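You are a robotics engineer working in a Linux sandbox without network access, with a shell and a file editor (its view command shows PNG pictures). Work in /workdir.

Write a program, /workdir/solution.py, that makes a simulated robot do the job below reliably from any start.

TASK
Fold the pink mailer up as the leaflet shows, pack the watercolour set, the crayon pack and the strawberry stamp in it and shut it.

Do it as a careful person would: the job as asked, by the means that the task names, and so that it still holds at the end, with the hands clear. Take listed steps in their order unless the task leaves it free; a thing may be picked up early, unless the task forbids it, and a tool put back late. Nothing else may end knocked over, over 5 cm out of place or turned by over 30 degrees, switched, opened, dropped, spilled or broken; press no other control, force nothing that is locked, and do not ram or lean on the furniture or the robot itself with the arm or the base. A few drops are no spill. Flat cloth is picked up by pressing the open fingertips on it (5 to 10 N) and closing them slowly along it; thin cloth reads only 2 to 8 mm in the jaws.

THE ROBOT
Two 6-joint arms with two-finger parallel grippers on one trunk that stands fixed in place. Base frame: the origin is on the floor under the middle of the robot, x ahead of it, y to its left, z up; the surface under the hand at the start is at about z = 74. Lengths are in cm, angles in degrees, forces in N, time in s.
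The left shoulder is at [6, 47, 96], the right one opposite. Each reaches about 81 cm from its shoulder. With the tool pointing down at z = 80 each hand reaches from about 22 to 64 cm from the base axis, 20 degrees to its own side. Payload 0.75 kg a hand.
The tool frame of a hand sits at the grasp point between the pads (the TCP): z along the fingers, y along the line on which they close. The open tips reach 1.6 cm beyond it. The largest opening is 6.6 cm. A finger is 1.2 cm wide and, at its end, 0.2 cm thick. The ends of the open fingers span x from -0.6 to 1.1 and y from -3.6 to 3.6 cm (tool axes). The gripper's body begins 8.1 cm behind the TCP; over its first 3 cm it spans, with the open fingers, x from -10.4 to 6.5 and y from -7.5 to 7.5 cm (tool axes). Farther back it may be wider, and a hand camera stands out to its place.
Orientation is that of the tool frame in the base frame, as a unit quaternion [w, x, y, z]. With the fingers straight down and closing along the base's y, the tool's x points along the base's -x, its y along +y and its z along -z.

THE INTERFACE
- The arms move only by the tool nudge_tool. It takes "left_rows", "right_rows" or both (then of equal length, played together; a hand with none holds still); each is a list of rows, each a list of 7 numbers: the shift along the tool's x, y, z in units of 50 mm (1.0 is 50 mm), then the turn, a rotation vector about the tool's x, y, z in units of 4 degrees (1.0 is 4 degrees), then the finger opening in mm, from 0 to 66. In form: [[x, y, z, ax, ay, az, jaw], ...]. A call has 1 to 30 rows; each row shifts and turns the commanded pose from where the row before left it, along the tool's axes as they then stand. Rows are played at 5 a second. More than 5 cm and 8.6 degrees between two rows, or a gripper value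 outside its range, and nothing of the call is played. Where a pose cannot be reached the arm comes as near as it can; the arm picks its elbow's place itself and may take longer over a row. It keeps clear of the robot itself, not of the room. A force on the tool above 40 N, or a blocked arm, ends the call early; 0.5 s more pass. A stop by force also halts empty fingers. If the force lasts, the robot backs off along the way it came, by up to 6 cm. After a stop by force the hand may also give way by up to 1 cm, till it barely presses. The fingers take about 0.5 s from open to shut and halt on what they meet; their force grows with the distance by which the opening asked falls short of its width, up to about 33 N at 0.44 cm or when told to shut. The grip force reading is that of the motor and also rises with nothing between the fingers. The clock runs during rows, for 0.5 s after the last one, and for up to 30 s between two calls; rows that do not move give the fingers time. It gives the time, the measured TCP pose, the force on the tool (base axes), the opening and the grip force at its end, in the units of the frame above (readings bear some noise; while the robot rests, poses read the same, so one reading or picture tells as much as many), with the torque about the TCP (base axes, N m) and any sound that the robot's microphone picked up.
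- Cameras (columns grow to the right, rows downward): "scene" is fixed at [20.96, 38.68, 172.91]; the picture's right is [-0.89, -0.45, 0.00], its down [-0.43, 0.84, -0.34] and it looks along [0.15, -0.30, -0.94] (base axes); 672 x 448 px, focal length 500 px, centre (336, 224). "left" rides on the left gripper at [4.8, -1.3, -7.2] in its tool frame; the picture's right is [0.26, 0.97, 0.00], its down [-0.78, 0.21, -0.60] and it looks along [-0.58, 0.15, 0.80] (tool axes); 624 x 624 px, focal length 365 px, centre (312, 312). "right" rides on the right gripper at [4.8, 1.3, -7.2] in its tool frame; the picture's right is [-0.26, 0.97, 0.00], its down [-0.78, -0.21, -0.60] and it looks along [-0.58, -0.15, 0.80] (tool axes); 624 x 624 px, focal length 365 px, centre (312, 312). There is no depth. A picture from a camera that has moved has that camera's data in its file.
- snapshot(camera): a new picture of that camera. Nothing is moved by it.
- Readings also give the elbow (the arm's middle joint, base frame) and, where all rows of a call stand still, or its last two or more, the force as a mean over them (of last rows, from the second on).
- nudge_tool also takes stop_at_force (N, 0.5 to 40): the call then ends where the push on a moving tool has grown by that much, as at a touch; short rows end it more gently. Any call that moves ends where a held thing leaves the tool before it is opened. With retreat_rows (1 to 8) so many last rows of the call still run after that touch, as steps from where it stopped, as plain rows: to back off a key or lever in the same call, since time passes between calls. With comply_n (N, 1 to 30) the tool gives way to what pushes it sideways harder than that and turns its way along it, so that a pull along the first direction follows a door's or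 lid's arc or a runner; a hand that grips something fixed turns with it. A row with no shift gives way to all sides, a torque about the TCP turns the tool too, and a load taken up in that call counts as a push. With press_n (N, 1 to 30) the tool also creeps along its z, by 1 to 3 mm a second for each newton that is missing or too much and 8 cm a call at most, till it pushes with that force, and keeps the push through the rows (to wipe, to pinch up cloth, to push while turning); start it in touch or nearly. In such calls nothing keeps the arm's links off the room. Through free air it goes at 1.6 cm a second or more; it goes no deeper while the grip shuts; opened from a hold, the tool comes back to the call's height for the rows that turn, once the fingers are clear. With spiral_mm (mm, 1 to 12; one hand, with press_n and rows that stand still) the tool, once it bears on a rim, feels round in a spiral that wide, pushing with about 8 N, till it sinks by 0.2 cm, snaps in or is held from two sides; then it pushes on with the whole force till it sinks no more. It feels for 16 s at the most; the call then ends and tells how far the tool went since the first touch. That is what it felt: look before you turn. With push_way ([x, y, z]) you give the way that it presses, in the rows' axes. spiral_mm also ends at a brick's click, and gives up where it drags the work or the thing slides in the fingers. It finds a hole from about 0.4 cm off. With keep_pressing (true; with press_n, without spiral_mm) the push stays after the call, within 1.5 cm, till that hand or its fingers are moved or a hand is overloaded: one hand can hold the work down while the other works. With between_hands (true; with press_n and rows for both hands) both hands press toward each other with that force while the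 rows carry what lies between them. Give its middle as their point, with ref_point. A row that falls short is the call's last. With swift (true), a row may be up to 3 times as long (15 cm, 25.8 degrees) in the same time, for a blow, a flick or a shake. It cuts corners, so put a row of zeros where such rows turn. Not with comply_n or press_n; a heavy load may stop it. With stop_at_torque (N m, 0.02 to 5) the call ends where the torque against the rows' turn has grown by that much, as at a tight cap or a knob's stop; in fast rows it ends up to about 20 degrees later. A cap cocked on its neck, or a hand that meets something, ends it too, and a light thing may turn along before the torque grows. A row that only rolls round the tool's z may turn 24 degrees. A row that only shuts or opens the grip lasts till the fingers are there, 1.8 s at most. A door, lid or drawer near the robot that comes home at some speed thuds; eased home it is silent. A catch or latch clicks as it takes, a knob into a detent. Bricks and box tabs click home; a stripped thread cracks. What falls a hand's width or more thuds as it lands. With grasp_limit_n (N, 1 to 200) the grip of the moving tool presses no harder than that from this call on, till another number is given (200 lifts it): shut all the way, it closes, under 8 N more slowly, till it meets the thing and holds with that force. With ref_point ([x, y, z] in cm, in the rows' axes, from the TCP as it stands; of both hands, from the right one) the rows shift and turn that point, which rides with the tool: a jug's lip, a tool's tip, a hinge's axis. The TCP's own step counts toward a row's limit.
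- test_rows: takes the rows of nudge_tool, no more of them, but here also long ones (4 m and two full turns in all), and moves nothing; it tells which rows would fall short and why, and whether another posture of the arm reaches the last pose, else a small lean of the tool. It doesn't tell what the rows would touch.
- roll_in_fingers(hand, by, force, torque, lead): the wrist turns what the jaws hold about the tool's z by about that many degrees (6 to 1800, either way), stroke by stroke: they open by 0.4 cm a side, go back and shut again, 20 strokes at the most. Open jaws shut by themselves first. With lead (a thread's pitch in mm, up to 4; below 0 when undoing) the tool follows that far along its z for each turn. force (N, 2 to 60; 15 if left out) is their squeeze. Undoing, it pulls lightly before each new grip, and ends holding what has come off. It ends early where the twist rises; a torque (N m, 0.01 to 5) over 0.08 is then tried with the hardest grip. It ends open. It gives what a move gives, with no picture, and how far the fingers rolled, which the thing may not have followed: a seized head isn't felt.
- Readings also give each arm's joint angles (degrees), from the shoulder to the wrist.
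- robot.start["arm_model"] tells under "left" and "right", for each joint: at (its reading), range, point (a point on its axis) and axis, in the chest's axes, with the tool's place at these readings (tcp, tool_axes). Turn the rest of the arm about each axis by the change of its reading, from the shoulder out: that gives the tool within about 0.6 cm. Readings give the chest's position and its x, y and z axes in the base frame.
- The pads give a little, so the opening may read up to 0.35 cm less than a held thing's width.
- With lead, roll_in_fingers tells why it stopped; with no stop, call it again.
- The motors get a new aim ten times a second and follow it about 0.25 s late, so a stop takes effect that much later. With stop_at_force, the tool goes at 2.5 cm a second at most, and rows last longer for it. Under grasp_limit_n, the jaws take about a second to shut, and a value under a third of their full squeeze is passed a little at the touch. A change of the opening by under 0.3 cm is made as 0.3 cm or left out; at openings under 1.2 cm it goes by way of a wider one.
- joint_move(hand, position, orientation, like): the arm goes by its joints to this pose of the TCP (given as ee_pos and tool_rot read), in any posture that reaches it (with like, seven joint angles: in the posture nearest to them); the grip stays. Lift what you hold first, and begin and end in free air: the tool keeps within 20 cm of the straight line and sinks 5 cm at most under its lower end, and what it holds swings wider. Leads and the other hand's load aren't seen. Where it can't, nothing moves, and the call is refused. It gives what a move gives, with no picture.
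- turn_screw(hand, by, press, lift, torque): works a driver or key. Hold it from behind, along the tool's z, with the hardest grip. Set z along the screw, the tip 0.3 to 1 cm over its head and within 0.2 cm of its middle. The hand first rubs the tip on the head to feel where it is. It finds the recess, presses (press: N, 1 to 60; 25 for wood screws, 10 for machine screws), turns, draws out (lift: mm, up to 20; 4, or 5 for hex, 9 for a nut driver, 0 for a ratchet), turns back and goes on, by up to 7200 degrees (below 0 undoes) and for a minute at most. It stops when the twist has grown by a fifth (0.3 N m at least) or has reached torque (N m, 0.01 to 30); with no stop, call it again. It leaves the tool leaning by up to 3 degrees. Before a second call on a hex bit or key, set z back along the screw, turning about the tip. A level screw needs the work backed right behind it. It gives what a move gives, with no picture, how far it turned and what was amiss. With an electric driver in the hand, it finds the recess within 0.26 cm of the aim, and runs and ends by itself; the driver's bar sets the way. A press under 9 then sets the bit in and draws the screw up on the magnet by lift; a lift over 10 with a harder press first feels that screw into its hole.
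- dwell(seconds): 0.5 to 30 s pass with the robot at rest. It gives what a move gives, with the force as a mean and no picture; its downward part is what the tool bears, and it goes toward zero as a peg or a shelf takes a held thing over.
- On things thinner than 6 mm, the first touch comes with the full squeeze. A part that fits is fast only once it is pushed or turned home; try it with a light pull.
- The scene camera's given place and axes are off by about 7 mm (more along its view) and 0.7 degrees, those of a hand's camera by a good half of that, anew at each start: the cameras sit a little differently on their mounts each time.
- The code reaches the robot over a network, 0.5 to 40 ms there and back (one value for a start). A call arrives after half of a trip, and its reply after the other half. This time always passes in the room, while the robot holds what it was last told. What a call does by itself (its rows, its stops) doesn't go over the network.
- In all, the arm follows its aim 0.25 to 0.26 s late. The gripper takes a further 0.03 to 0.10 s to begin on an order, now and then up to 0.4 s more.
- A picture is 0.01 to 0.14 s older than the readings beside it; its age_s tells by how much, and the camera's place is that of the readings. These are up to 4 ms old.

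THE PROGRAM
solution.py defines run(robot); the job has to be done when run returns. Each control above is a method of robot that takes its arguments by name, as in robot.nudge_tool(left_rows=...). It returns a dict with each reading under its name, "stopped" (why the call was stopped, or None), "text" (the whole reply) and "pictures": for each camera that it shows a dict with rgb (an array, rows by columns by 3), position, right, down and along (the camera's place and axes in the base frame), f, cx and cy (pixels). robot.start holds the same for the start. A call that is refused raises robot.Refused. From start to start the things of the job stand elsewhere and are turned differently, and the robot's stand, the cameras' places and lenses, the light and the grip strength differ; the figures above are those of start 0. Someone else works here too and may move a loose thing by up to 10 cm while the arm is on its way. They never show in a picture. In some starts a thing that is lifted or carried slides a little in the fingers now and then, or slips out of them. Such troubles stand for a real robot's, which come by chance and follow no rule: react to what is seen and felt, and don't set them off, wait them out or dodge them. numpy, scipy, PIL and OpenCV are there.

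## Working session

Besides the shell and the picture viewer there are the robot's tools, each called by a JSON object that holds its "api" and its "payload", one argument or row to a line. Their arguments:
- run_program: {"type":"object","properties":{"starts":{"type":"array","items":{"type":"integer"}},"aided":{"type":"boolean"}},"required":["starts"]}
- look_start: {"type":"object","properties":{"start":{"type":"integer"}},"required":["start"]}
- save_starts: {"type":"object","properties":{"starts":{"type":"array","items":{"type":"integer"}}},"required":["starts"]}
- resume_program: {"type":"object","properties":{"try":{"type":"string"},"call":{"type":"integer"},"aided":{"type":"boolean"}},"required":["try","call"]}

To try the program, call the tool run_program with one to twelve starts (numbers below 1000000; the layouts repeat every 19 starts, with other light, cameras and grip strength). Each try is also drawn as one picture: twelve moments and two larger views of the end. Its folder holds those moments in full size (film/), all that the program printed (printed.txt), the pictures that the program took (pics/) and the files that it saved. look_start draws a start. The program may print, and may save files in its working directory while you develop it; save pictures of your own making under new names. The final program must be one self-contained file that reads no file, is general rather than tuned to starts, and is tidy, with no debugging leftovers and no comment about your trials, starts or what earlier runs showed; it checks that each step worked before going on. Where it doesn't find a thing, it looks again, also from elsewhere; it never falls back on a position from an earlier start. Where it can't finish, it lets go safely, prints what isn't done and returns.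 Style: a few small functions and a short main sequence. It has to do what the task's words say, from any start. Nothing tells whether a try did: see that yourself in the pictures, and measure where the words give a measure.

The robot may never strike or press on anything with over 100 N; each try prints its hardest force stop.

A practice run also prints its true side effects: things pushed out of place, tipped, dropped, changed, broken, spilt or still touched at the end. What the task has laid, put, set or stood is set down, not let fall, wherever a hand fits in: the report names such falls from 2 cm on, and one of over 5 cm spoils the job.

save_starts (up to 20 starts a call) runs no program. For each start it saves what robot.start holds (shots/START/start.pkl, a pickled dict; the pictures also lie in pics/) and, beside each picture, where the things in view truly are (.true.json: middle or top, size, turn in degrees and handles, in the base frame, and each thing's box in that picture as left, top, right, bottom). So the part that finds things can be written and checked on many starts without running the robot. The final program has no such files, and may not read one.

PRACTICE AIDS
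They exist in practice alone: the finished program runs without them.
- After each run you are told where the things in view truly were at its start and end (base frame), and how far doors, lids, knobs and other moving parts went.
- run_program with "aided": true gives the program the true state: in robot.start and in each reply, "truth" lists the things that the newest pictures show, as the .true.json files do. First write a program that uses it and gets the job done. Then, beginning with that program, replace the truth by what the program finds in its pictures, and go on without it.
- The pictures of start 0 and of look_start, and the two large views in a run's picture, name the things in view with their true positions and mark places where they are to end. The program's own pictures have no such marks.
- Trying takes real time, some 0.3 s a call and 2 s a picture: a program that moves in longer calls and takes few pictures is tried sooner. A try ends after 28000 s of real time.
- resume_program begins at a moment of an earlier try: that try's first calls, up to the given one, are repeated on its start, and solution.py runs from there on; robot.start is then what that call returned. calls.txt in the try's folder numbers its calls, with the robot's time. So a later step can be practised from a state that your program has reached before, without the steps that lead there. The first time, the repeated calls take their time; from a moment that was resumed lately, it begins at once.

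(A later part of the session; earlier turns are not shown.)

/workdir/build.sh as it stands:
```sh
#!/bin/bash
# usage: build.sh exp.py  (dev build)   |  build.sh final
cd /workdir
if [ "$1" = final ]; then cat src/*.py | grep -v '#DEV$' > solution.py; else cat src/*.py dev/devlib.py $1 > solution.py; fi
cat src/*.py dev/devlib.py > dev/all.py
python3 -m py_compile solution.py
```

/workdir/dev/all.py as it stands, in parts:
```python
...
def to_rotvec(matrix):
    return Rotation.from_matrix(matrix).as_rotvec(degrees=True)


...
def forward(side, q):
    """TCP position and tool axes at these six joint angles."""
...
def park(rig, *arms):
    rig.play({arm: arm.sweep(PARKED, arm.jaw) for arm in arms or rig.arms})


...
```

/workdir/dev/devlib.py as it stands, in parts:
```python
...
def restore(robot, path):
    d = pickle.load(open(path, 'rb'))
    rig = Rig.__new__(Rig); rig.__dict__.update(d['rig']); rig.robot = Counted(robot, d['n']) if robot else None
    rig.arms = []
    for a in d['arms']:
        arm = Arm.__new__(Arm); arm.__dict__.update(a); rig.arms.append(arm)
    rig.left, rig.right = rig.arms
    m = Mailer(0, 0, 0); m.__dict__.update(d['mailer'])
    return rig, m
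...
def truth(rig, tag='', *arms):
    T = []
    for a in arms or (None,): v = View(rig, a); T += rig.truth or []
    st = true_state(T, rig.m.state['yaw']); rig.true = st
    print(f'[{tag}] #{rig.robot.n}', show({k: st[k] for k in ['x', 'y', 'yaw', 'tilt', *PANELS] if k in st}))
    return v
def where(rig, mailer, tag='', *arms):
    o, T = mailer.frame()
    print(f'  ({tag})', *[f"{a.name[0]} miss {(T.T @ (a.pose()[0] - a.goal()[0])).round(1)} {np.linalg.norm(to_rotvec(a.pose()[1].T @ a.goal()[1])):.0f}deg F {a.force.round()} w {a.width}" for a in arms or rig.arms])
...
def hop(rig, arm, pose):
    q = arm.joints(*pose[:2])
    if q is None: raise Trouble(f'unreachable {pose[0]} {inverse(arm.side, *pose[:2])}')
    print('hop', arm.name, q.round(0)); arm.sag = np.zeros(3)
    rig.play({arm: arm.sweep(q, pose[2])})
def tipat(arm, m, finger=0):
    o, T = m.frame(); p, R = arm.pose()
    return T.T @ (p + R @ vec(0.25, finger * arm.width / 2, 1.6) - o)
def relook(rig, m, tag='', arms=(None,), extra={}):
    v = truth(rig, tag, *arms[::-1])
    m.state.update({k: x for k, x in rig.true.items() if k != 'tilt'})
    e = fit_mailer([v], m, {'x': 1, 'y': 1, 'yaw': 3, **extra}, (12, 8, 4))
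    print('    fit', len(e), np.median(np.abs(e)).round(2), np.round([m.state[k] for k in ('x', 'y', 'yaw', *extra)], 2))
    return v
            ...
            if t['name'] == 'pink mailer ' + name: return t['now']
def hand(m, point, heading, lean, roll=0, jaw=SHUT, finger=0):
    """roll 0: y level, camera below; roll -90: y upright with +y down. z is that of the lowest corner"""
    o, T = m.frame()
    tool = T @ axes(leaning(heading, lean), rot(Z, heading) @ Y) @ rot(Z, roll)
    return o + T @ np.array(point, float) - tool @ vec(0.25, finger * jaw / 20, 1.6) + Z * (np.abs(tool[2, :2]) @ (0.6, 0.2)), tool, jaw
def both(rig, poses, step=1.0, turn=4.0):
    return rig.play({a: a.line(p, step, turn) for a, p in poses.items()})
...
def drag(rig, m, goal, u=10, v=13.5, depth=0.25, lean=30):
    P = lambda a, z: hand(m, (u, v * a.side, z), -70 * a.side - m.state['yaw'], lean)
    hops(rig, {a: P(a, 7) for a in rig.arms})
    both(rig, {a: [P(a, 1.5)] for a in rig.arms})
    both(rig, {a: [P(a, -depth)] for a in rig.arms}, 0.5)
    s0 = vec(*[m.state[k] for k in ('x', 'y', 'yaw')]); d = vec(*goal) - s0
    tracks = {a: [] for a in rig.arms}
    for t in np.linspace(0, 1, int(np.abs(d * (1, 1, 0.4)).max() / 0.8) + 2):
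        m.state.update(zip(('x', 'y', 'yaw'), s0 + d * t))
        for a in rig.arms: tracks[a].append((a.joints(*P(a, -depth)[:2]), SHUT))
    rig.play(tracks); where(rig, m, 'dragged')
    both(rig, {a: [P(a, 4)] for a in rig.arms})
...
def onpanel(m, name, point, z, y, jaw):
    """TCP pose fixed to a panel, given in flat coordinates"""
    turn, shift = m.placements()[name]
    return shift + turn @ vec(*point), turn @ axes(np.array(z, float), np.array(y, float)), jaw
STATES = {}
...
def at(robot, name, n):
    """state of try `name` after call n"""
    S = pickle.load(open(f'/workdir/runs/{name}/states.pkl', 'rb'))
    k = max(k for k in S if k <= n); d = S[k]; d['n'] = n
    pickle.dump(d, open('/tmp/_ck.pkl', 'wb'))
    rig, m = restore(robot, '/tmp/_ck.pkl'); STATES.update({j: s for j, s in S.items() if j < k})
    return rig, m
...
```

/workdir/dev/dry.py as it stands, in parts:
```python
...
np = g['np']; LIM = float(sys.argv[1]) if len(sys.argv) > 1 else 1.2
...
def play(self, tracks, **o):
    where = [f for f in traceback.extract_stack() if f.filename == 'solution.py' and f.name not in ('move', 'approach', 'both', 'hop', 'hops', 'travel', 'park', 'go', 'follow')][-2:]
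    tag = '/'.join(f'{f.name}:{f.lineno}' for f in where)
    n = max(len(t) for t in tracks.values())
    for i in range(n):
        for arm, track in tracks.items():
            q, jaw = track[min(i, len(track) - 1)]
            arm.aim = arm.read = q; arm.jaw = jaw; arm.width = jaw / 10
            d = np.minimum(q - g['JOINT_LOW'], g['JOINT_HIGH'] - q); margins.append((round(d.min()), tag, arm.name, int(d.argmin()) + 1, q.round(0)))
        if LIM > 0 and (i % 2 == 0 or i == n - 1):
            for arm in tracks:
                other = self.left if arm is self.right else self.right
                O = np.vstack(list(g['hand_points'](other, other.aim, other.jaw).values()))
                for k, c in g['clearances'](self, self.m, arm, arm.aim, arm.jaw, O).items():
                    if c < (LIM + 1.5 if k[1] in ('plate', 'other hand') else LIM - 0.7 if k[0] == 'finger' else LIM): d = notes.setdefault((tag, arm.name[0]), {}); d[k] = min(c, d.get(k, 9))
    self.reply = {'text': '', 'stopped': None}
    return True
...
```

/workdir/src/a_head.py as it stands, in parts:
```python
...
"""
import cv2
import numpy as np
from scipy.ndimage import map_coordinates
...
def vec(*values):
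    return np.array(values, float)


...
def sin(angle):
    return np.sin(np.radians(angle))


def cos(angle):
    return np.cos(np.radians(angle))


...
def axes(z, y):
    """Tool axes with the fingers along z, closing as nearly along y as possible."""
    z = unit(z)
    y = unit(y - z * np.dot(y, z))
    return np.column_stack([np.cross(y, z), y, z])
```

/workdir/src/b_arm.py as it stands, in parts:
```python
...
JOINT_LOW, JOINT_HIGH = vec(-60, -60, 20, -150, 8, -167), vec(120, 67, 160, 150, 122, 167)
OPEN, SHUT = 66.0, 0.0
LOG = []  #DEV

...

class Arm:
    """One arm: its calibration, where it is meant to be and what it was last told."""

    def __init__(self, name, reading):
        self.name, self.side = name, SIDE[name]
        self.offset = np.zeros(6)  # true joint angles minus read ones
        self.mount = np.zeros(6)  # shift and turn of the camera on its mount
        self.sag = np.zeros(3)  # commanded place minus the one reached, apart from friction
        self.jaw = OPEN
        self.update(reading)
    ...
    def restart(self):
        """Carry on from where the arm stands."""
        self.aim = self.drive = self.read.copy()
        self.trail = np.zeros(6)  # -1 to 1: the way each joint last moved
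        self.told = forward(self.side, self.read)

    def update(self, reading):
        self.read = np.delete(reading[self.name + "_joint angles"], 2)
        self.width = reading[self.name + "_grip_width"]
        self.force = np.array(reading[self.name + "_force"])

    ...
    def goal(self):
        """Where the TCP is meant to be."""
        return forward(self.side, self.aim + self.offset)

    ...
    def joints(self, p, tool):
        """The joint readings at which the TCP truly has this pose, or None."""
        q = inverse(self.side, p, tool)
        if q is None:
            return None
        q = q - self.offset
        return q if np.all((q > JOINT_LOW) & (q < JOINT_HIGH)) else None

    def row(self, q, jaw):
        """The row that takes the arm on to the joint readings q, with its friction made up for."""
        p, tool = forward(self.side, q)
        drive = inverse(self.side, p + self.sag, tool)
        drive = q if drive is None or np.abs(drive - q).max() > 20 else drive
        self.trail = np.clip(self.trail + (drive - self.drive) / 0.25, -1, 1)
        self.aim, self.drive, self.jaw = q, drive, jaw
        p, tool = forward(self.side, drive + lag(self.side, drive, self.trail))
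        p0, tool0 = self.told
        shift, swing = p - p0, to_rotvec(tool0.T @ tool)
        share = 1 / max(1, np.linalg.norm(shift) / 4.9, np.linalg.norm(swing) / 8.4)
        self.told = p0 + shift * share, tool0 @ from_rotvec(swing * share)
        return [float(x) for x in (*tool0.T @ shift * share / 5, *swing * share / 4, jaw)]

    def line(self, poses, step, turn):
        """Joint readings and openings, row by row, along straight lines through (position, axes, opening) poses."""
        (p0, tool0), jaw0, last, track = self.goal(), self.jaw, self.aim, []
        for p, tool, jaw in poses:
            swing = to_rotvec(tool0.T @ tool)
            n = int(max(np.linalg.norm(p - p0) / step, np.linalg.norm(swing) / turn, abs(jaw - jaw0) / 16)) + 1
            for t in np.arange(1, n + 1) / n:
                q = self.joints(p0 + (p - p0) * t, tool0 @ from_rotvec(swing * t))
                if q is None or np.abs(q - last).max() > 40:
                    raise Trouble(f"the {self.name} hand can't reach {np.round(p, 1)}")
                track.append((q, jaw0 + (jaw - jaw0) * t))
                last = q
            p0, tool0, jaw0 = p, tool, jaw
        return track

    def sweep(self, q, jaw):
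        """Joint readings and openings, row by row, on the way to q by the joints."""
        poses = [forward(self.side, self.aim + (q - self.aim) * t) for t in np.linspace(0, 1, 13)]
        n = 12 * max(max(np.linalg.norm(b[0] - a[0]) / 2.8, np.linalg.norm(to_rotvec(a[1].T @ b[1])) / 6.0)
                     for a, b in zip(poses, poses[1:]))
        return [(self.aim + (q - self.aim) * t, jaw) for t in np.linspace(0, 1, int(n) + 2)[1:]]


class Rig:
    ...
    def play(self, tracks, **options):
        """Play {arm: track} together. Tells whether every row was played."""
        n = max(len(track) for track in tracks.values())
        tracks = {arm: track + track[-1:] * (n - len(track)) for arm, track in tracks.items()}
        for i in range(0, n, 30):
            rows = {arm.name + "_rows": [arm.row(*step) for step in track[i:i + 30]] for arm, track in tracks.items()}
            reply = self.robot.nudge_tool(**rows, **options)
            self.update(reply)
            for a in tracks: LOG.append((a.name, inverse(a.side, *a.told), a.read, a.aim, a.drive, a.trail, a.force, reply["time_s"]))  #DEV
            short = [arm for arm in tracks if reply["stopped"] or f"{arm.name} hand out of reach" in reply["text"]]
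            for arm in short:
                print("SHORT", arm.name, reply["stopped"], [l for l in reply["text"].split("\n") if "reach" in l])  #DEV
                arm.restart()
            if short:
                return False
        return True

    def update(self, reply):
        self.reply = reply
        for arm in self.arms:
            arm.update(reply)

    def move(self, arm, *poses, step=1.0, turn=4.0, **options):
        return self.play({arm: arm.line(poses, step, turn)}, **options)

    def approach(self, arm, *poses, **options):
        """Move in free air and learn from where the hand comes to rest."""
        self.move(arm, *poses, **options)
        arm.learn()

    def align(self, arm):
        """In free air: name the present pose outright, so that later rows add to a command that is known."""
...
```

```bash
cd /workdir; cat > /tmp/an.py <<'E'
exec(open('/workdir/dev/all.py').read())
D=pickle.load(open('/workdir/runs/033_start5/press.pkl','rb'))
def jac(side,q):
    p,T=forward(side,q); J=np.zeros((6,6))
    for i in range(6):
        d=np.zeros(6); d[i]=0.01; p2,T2=forward(side,q+d)
        J[:3,i]=(p2-p)/100/np.radians(0.01); J[3:,i]=np.radians(to_rotvec(T2@T.T))/np.radians(0.01)
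    return J
A=[];B=[]
for side,told,read,F,M,pos,d in D:
    tau=jac(side,read).T@np.r_[F,M]
    A.append(read-told);B.append(tau)
    print(side,d,np.round(F),(read-told).round(2),tau.round(2))
A=np.radians(A);B=np.array(B)
for i in range(6):
    k=np.polyfit(A[:,i],B[:,i],1); print(i,k,np.std(B[:,i]-np.polyval(k,A[:,i])))
E
python3 /tmp/an.py
```

```text
1 (0, 0, 1) [-8.  1.  5.] [ 0.07  0.4   0.53 -0.28 -0.14  0.02] [ 0.5  -0.66  1.93 -0.22  1.86 -0.04]
1 (0, 0, -0.3) [-27.   3.  17.] [ 0.07 -0.29  0.56 -0.58  1.21  0.61] [ 0.97 -2.52  6.22 -0.87  5.49  0.01]
1 (0, 0, -0.7) [-14.   5.  23.] [-0.03 -0.79  0.8  -0.5   1.38  0.85] [-1.19 -7.38  0.71 -0.24  3.89  0.11]
1 (0.7, 0, -1) [-17.   1.   7.] [-0.08 -0.95  0.54  0.05  0.07 -0.08] [ 0.91  0.05  4.56 -0.41  3.56  0.06]
1 (-0.7, 0, -1) [17.  1. -6.] [-0.1   1.37 -0.55 -0.57 -0.2   0.52] [-1.78 -0.38 -4.6   0.15 -3.08 -0.03]
1 (0, 0.7, -1) [-16.  -2.   4.] [ 0.28 -1.06  0.8   0.28 -0.45 -0.06] [ 2.01  0.93  4.61 -0.22  2.95  0.03]
1 (0, -0.7, -1) [-12.   6.   9.] [-0.8  -0.79  0.06 -0.67  0.24 -0.02] [-1.63 -1.58  2.84 -1.13  2.77  0.01]
1 (0, 0, -0.5) [15. -1. -7.] [ 0.27  1.27  0.28  0.15 -1.01  0.02] [-1.07  0.39 -3.99  0.38 -3.38  0.05]
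1 (0, 0, 2) [15. -1. -8.] [ 0.17  1.19  0.17  0.22 -0.93 -0.6 ] [-0.79  0.73 -3.88  0.43 -3.44 -0.03]
1 (3, 0, 2) [-18.   0.   2.] [ 0.22 -0.87  0.88 -0.04 -0.59 -0.23] [ 1.12  1.55  4.98 -0.52  3.22  0.02]
1 (0, 3, 2) [18.  1. -5.] [ 0.24  1.41 -0.08 -0.12 -0.22 -0.13] [-1.28 -0.43 -4.76  0.37 -3.24 -0.01]
1 (0, 0, 2) [17.  1. -6.] [ 0.11  1.26 -0.01 -0.38 -0.43 -0.2 ] [-1.77  0.34 -4.13  0.04 -3.13 -0.04]
-1 (0, 0, 1) [-4. -3.  6.] [ 0.    0.37  0.16 -0.86  0.48  0.87] [ 0.54 -1.55  0.84 -0.11  1.04 -0.05]
-1 (0, 0, -0.3) [-14. -15.  22.] [ 0.   -0.3   0.68 -1.06  0.84  1.19] [-0.41 -5.77  3.26 -0.47  2.56  0.04]
-1 (0, 0, -0.7) [-19. -18.  23.] [ 0.   -0.82  0.87 -1.67  0.91  1.9 ] [ 0.1  -5.06  5.45 -0.74  3.24  0.07]
-1 (0.7, 0, -1) [-12.  -7.   9.] [ 0.34 -1.    0.99  0.84 -0.09 -0.57] [ 1.62 -1.89  3.13 -0.43  1.59 -0.07]
-1 (-0.7, 0, -1) [12.  5. -5.] [-0.3   1.05 -0.46  0.21  0.29 -0.19] [-2.01 -0.09 -4.04  0.38 -1.64 -0.06]
-1 (0, 0.7, -1) [-11. -10.   9.] [-0.01 -1.13  0.89 -0.2  -0.19  0.18] [-0.04 -1.33  3.86 -0.53  1.21  0.02]
-1 (0, -0.7, -1) [10.  9. -7.] [ 0.49  1.09 -0.45 -0.01  0.28  0.35] [-0.08  0.79 -3.7   0.59 -1.15  0.04]
-1 (0, 0, -0.5) [-3. -2. -5.] [-0.1   1.25  0.63 -0.46 -0.02  0.54] [-0.03  3.11  2.65 -0.35  0.1   0.04]
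-1 (0, 0, 2) [10.  7. -9.] [ 0.1   1.33 -0.35  0.1   0.07 -0.24] [-0.94  1.9  -2.56  0.29 -1.92  0.03]
-1 (3, 0, 2) [-14.  -7.   4.] [ 0.24 -0.94  1.21  0.67 -0.34 -0.69] [ 1.68  0.29  4.52 -0.5   1.99  0.02]
-1 (0, 3, 2) [12.  7. -8.] [-0.16  1.43 -0.19  0.05  0.41 -0.31] [-1.51  1.8  -2.84  0.17 -1.6  -0.05]
-1 (0, 0, 2) [ 9.  8. -8.] [ 0.26  1.33 -0.24  0.9   0.22 -0.64] [-0.34  1.47 -2.94  0.32 -1.75 -0.04]
-1 (0, 0, 1) [2. 2. 5.] [-0.15  0.16  0.22  0.42  0.11 -0.74] [ 0.08 -2.82 -1.97 -0.01 -0.31  0.04]
-1 (0, 0, -0.3) [-10.  -8.  13.] [-0.05 -0.31  0.42  0.01  0.88 -0.13] [-0.23 -3.81  1.71  0.02  2.37 -0.02]
-1 (0, 0, -0.7) [-13. -10.  20.] [-0.05 -0.7   0.55  0.03  1.33 -0.29] [-0.17 -6.3   1.67  0.02  3.15 -0.02]
-1 (0, 0, -1.1) [-24. -19.  25.] [-0.05 -1.2   0.62  0.15  1.76 -0.44] [-0.12 -6.72  4.99  0.15  5.23 -0.05]
-1 (-0.7, 0, -1) [17. 12. -2.] [-0.49  0.34 -0.09 -0.05  0.01 -0.18] [-0.6  -2.77 -6.84 -0.43 -3.3  -0.03]
-1 (0, 0.7, -1) [-13. -12.   2.] [-0.18 -1.26  1.29 -0.13 -0.38  0.26] [-0.51  1.8   5.44  0.07  2.82 -0.04]
-1 (0, -0.7, -1) [14. 11. -6.] [ 0.06  1.3  -0.23  0.55  0.67 -0.47] [ 0.24  0.21 -4.6  -0.2  -2.7  -0.05]
-1 (0, 0, -0.5) [-2. -3. -7.] [-0.25  0.99  1.4   0.17 -0.59 -0.18] [-0.52  4.04  3.03  0.05  0.71  0.01]
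-1 (0, 0, 2) [ 1.  0. -8.] [-0.15  1.28  0.92 -0.26 -0.17  0.23] [-0.16  3.66  1.7   0.01 -0.08 -0.05]
-1 (3, 0, 2) [-16. -11.   2.] [ 0.1  -1.16  1.28  0.3  -0.29 -0.11] [ 0.11  1.62  5.67  0.15  3.23 -0.  ]
-1 (0, 3, 2) [15. 13. -5.] [-0.16  1.36  0.1   0.12  0.14 -0.22] [ 0.08 -0.22 -5.08 -0.16 -3.35 -0.01]
-1 (0, 0, 2) [14. 12. -6.] [ 0.21  1.28 -0.16  0.09  0.53  0.03] [ 0.51  0.29 -4.66 -0.1  -2.87 -0.03]
0 [103.52  -0.19] 0.8777299279258286
1 [75.03 -1.02] 2.480850264487392
2 [351.57  -2.03] 2.2248460361896893
3 [17.61 -0.09] 0.35046728862546356
4 [109.81   0.14] 2.4690441937294376
5 [ 1.88 -0.01] 0.03854683448024552
```

```bash
cd /workdir; python3 - <<'E'
s=open('src/b_arm.py').read()
s=s.replace('''OPEN, SHUT = 66.0, 0.0
''','''STIFFNESS = vec(43, 265, 227, 10, 37, 10.4)  # of the joints, N m per radian
OPEN, SHUT = 66.0, 0.0
''')
s=s.replace('''class Arm:
''','''def wind_up(side, q, push):
    """How far each joint's command has to lead for the fingertips to push with this force."""
    poses = [forward(side, q + step) for step in np.vstack([np.zeros(6), np.eye(6)])]
    tips = np.array([p + 1.6 * tool[:, 2] for p, tool in poses])
    return np.degrees(np.degrees((tips[1:] - tips[0]) / 100) @ push / STIFFNESS)


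class Pose(NamedTuple):
    """A TCP position, tool axes, an opening in mm, and the force that the hand is to exert there."""
    p: np.ndarray
    tool: np.ndarray
    jaw: float
    push: np.ndarray = np.zeros(3)


class Arm:
''')
s=s.replace('''        self.trail = np.zeros(6)  # -1 to 1''','''        self.push = np.zeros(3)
        self.trail = np.zeros(6)  # -1 to 1''')
s=s.replace('''    def row(self, q, jaw):''','''    def row(self, q, jaw, push):''')
s=s.replace('''        self.trail = np.clip(self.trail + (drive - self.drive) / 0.25, -1, 1)
        self.aim, self.drive, self.jaw = q, drive, jaw
''','''        drive = drive + wind_up(self.side, q, push) if push.any() else drive
        self.trail = np.clip(self.trail + (drive - self.drive) / 0.25, -1, 1)
        self.aim, self.drive, self.jaw, self.push = q, drive, jaw, push
''')
s=s.replace('''        """Joint readings and openings, row by row, along straight lines through (position, axes, opening) poses."""
        (p0, tool0), jaw0, last, track = self.goal(), self.jaw, self.aim, []
        for p, tool, jaw in poses:
            swing = to_rotvec(tool0.T @ tool)
            n = int(max(np.linalg.norm(p - p0) / step, np.linalg.norm(swing) / turn, abs(jaw - jaw0) / 16)) + 1
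''','''        """Joint readings, openings and forces, row by row, along straight lines through the poses."""
        (p0, tool0), jaw0, push0, last, track = self.goal(), self.jaw, self.push, self.aim, []
        for p, tool, jaw, push in poses:
            swing = to_rotvec(tool0.T @ tool)
            n = 1 + int(max(np.linalg.norm(p - p0) / step, np.linalg.norm(swing) / turn, abs(jaw - jaw0) / 16,
                            np.linalg.norm((push - push0) * (1, 1, 0.3))))
''')
s=s.replace('''jaw0 + (jaw - jaw0) * t))''','''jaw0 + (jaw - jaw0) * t, push0 + (push - push0) * t))''')
s=s.replace('''            p0, tool0, jaw0 = p, tool, jaw
''','''            p0, tool0, jaw0, push0 = p, tool, jaw, push
''')
s=s.replace('''(q - self.aim) * t, jaw) for t in np.linspace(0, 1, int(n)''','''(q - self.aim) * t, jaw, np.zeros(3)) for t in np.linspace(0, 1, int(n)''')
s=s.replace('''            short = [arm for arm in tracks if reply["stopped"] or''','''            short = [arm for arm in self.arms if reply["stopped"] or''')
open('src/b_arm.py','w').write(s)
s=open('src/a_head.py').read()
s=s.replace('import cv2\n','from typing import NamedTuple\n\nimport cv2\n')
open('src/a_head.py','w').write(s)
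s=open('dev/devlib.py').read()
s=s.replace("arm = Arm.__new__(Arm); arm.__dict__.update(a)","arm = Arm.__new__(Arm); arm.push = np.zeros(3); arm.__dict__.update(a)")
s=s.replace("def hand(m, point, heading, lean, roll=0, jaw=SHUT, finger=0):","def hand(m, point, heading, lean, roll=0, jaw=SHUT, finger=0, push=(0, 0, 0)):")
s=s.replace("return o + T @ np.array(point, float) - tool @ vec(0.25, finger * jaw / 20, 1.6) + Z * (np.abs(tool[2, :2]) @ (0.6, 0.2)), tool, jaw","return Pose(o + T @ np.array(point, float) - tool @ vec(0.25, finger * jaw / 20, 1.6) + Z * (np.abs(tool[2, :2]) @ (0.6, 0.2)), tool, jaw, T @ np.array(push, float))")
s=s.replace("tracks[a].append((a.joints(*P(a, -depth)[:2]), SHUT))","tracks[a].append((a.joints(*P(a, -depth)[:2]), SHUT, np.zeros(3)))")
s=s.replace("return shift + turn @ vec(*point), turn @ axes(np.array(z, float), np.array(y, float)), jaw","return Pose(shift + turn @ vec(*point), turn @ axes(np.array(z, float), np.array(y, float)), jaw)")
open('dev/devlib.py','w').write(s)
s=open('dev/dry.py').read()
s=s.replace("q, jaw = track[min(i, len(track) - 1)]","q, jaw, arm.push = track[min(i, len(track) - 1)]")
open('dev/dry.py','w').write(s)
E
cat > dev/e13.py <<'E'
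def run(robot):
    rig, m = at(robot, '030_start5', 106)
    L, R = rig.arms
    rig.align(R)
    relook(rig, m, 'moved'); m.state.update({'back': 73, 'lid': 0, ('wing', 1): 16})
    H = lambda z, f=0, b=0: hand(m, (1.0, -6, z), 88, 42, 0, 55, 0, (-b, 0, -f))
    hop(rig, R, H(12)); rig.approach(R, H(1.2)); rig.move(R, H(0.3), H(0.3, 18), step=0.5); where(rig, m, 'hold', R); truth(rig, 'hold')
    def A(a, c, n=0, t=0, z=0):
        d = vec(-cos(a), 0, sin(a)); nn = vec(sin(a), 0, cos(a))
        return hand(m, vec(-6.65, 3, z) + (6.65 - c) * d, 0, 5, -90, OPEN, 1, -n * d + t * nn)
    hop(rig, L, A(0, 4, z=12)); rig.approach(L, A(0, 3, z=2), A(0, -1, z=1.2)); rig.move(L, A(0, -0.8, z=-0.15), A(0, 0, z=-0.15), step=0.4)
    both(rig, {L: [A(0, 0, 6, z=-0.15)], R: [H(0.3, 18, 3)]}, 0.4); print(tipat(L, m, 1)); where(rig, m); truth(rig, 'squeezed')
    for a, c, n, t in ((10, 0, 6, 1), (25, 0, 6, 2), (45, 0, 5, 2), (65, 0.5, 3, 2), (85, 1.2, 2, 2), (110, 1.2, 2, 2), (130, 1.2, 2, 2), (145, 1.2, 2, 2)):
        rig.move(L, A(a, c, n, t), step=0.5); print(tipat(L, m, 1), end=''); truth(rig, f'{a}', L)
    rig.update(rig.robot.dwell(seconds=8)); where(rig, m)
    rig.move(L, A(120, 1.2), A(95, 1.2), A(75, 0.5), A(75, -6)); park(rig, L); relook(rig, m, 'front')
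E
./build.sh dev/e13.py; python3 dev/dry.py
```

```text
dry ok; least margin (11, 'run:750', 'right', 5, array([ 53.,  50.,  79.,  60.,  19., -73.]))
run:750 r rail-back ear R 0.4; rail-wing R 0.8
run:754 l rail-plate 0.0; finger-plate 1.6
run:755 l rail-plate 0.5; finger-plate 2.7
run:755 r rail-back ear R 0.4; rail-wing R 0.8
run:757 l rail-plate 0.5; finger-plate 2.6; cam-other hand 1.4
run:759 l cam-other hand 1.3
```

```bash
cd /workdir; sed -i 's/0, 5, -90, OPEN, 1, -n/0, 3.5, -90, OPEN, 1, -n/; s/(1.0, -6, z), 88, 42/(0.3, -6, z), 90, 42/' dev/e13.py; ./build.sh dev/e13.py; python3 dev/dry.py
```

```text
dry ok; least margin (12, 'run:750', 'right', 5, array([ 53.,  49.,  80.,  61.,  20., -76.]))
run:750 r rail-back ear R 0.8
run:754 l rail-plate 0.0; finger-plate 1.8
run:755 l rail-plate 0.8
run:755 r rail-back ear R 0.8
run:757 l rail-plate 0.9; cam-other hand 1.4
run:759 l cam-other hand 1.4
```

{"api": "resume_program", "payload": {
  "try": "030_start5",
  "call": 106,
  "aided": true
}}

```text
start 5: the program ran to its end; ended at 248 s after 31 calls; force stops 0; side effects: prize is still touched; picture: runs/034_start5/film.png
truly, at the start (base frame, cm): pink mailer middle [31.0, 2.2, 74.1], turned -102.0 degrees; watercolour set middle [52.5, -29.1, 75.7], turned -86.0 degrees; pink mailer inside top [31.4, 2.2, 74.3], turned -102.0 degrees; crayon pack middle [43.7, -30.0, 75.7], turned -81.0 degrees; strawberry stamp middle [61.2, -28.2, 75.8], turned -79.0 degrees; pink mailer back wall middle [40.9, 0.1, 74.1], turned to -0.0 degrees (shut 90.0, open 0.0); pink mailer left outer wall middle [34.1, 16.2, 74.1], turned to 0.0 degrees (shut 90.0, open 0.0); pink mailer left back ear middle [43.6, 13.3, 74.1], turned to 0.0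 degrees (shut 90.0, open 0.0); pink mailer front wall middle [21.2, 4.4, 74.1], turned to 0.0 degrees (shut 90.0, open 0.0); pink mailer left wall top middle [34.8, 19.8, 74.1], turned to 0.0 degrees (shut 90.0, open 0.0); pink mailer lid middle [50.5, -2.0, 74.1], turned to 0.0 degrees (shut 90.0, open 0.0); pink mailer right outer wall middle [28.0, -11.7, 74.1], turned to 0.0 degrees (shut 90.0, open 0.0); pink mailer right back ear middle [37.9, -13.1, 74.1], turned to 0.0 degrees (shut 90.0, open 0.0); pink mailer left front ear middle [24.2, 17.5, 74.1], turned to -0.0 degrees (shut 90.0, open 0.0); pink mailer left lid wing middle [53.2, 10.0, 74.1], turned to 0.0 degrees (shut 90.0, open 0.0); pink mailer left inner wall middle [35.6, 23.4, 74.1], turned to 0.0 degrees (shut 90.0, open 0.0)
truly, at the end (base frame, cm): pink mailer middle [39.2, 13.2, 74.1], turned -107.0 degrees; watercolour set middle [52.5, -29.1, 75.7], turned -86.0 degrees; pink mailer inside top [39.6, 13.1, 74.3], turned -107.0 degrees; crayon pack middle [43.7, -30.0, 75.7], turned -81.0 degrees; strawberry stamp middle [61.2, -28.2, 75.8], turned -79.0 degrees; pink mailer right outer wall middle [35.1, -0.4, 74.2], turned to 0.1 degrees (shut 90.0, open 0.0); pink mailer right back ear middle [42.9, -2.0, 77.2], turned to -1.3 degrees (shut 90.0, open 0.0); pink mailer back wall middle [46.8, 11.0, 77.3], turned to 68.2 degrees (shut 90.0, open 0.0); pink mailer right wall top middle [34.1, -4.0, 74.2], turned to 0.8 degrees (shut 90.0, open 0.0); pink mailer right front ear middle [25.8, 3.1, 74.2], turned to 1.0 degrees (shut 90.0, open 0.0); pink mailer front wall middle [29.6, 16.1, 74.2], turned to 0.1 degrees (shut 90.0, open 0.0); pink mailer right inner wall middle [33.0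, -7.5, 74.2], turned to 0.2 degrees (shut 90.0, open 0.0); pink mailer right lid wing middle [46.7, -1.8, 86.6], turned to 1.3 degrees (shut 90.0, open 0.0); pink mailer lid middle [50.2, 10.0, 86.5], turned to 0.6 degrees (shut 90.0, open 0.0); pink mailer left outer wall middle [43.3, 26.9, 74.2], turned to 0.2 degrees (shut 90.0, open 0.0); pink mailer left back ear middle [50.6, 23.9, 77.2], turned to -1.1 degrees (shut 90.0, open 0.0)
truly, parts that move: pink mailer back wall turns from 90 (shut) to 0 (open) degrees: -0 at the start, -0 to 73.3 on the way, 68.2 at the end; pink mailer left outer wall turns from 90 (shut) to 0 (open) degrees: 0 at the start, 0 to 0.3 on the way, 0.2 at the end; pink mailer left back ear turns from 90 (shut) to 0 (open) degrees: 0 at the start, -1.2 to 0 on the way, -1.1 at the end; pink mailer front wall turns from 90 (shut) to 0 (open) degrees: 0 at the start, 0 to 8 on the way, 0.1 at the end; pink mailer left wall top turns from 90 (shut) to 0 (open) degrees: 0 at the start, 0 to 0 on the way, -0 at the end; pink mailer lid turns from 90 (shut) to 0 (open) degrees: 0 at the start, 0 to 1.2 on the way, 0.6 at the end; pink mailer right outer wall turns from 90 (shut) to 0 (open) degrees: 0 at the start, 0 to 0.1 on the way, 0.1 at the end; pink mailer right back ear turns from 90 (shut) to 0 (open) degrees: 0 at the start, -1.3 to 0 on the way, -1.3 at the end
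[moved] #108 x=38.5 y=13.8 yaw=-8 back=73 Lw=16
    fit 212 0.06 [38.26 13.31 -8.4 ]
hop right [ 53.  38.  79.  41.  29. -54.]
   learn right [0.13 0.   0.06]
  (hold) r miss [-0.2 -0.2 -0.2] 2deg F [12. 18. 17.] w 5.45
[hold] #112 x=38.4 y=14.3 yaw=-7 back=71
hop left [ 49.  15. 106.  -4.  57. 131.]
   learn left [-0.15 -0.01 -0.28]
[-12.2    3.65  -0.04]
  () l miss [1.1 0.5 0.2] 2deg F [-17.  10.   2.] w 6.6 r miss [-0.3 -0.4 -0.1] 4deg F [16.  2. 24.] w 5.21
[squeezed] #117 x=39.3 y=13.4 yaw=-14 back=69
[-11.8    3.97   0.87][10] #119 x=39.5 y=13.3 yaw=-16 front=8 back=68
[-10.34   3.83   3.11][25] #121 x=39.6 y=13.2 yaw=-16 back=68
[-9.53  3.82  4.88][45] #123 x=39.5 y=13.2 yaw=-16 back=68
[-8.04  3.48  5.73][65] #125 x=39.5 y=13.2 yaw=-16 back=68
[-6.22  3.38  5.53][85] #127 x=39.5 y=13.2 yaw=-16 back=68
[-4.35  3.27  5.13][110] #129 x=39.4 y=13.2 yaw=-16 back=68
[-3.11  2.93  4.16][130] #131 x=39.4 y=13.2 yaw=-17 back=68
[-2.48  2.9   3.  ][145] #133 x=39.4 y=13.2 yaw=-17 back=68
  () l miss [-0.1 -0.1 -0.2] 0deg F [-5.  4.  2.] w 6.6 r miss [-0.6 -0.5 -0.1] 4deg F [11. -1. 24.] w 5.25
[front] #137 x=39.2 y=13.2 yaw=-17 back=68
    fit 192 0.06 [ 38.95  12.79 -16.97]
```

```bash
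cd /workdir; ls runs/034_start5/pics runs/034_start5/film; cat dev/crop.py dev/mont.py
```

```text
runs/034_start5/film:
00_199s.png
01_199s.png
02_199s.png
03_200s.png
04_210s.png
05_221s.png
06_221s.png
07_232s.png
08_245s.png
09_248s.png
10_248s.png
11_248s.png

runs/034_start5/pics:
141_scene.json
141_scene.png
143_scene.json
143_scene.png
147_scene.json
147_scene.png
152_scene.json
152_scene.png
154_left.json
154_left.png
156_left.json
156_left.png
158_left.json
158_left.png
160_left.json
160_left.png
162_left.json
162_left.png
164_left.json
164_left.png
166_left.json
166_left.png
169_left.json
169_left.png
174_scene.json
174_scene.png
"""crop.py out x0 y0 x1 y1 scale files..."""
import sys
from PIL import Image, ImageDraw
box=tuple(map(int,sys.argv[2:6])); s=float(sys.argv[6]); ims=[]
for f in sys.argv[7:]:
    im=Image.open(f).convert('RGB').crop(box); im=im.resize((int(im.size[0]*s),int(im.size[1]*s)),Image.LANCZOS); ImageDraw.Draw(im).text((3,3),f.split('/')[-1],fill=(255,255,0)); ims.append(im)
c=min(len(ims),max(1,1400//ims[0].size[0])); w,h=ims[0].size
W=Image.new('RGB',(w*c,h*((len(ims)+c-1)//c)))
for j,im in enumerate(ims): W.paste(im,(j%c*w,j//c*h))
W.save(sys.argv[1])
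import sys
from PIL import Image, ImageDraw
def mont(files,out='/tmp/m.png',cols=3,rot=True,scale=1.0):
    ims=[]
    for f in files:
        im=Image.open(f).convert('RGB')
        if rot and im.size[0]==im.size[1]: im=im.rotate(180)
        if scale!=1: im=im.resize((int(im.size[0]*scale),int(im.size[1]*scale)),Image.LANCZOS)
        ImageDraw.Draw(im).text((3,3),f.split('/')[-1],fill=(255,255,0))
        ims.append(im)
    w=max(i.size[0] for i in ims);h=max(i.size[1] for i in ims)
    cols=min(cols,len(ims))
    W=Image.new('RGB',(w*cols,h*((len(ims)+cols-1)//cols)))
    for j,im in enumerate(ims): W.paste(im,((j%cols)*w,(j//cols)*h))
    W.save(out)
if __name__=='__main__':
    mont(sys.argv[4:],sys.argv[1],int(sys.argv[2]),scale=float(sys.argv[3]))
```

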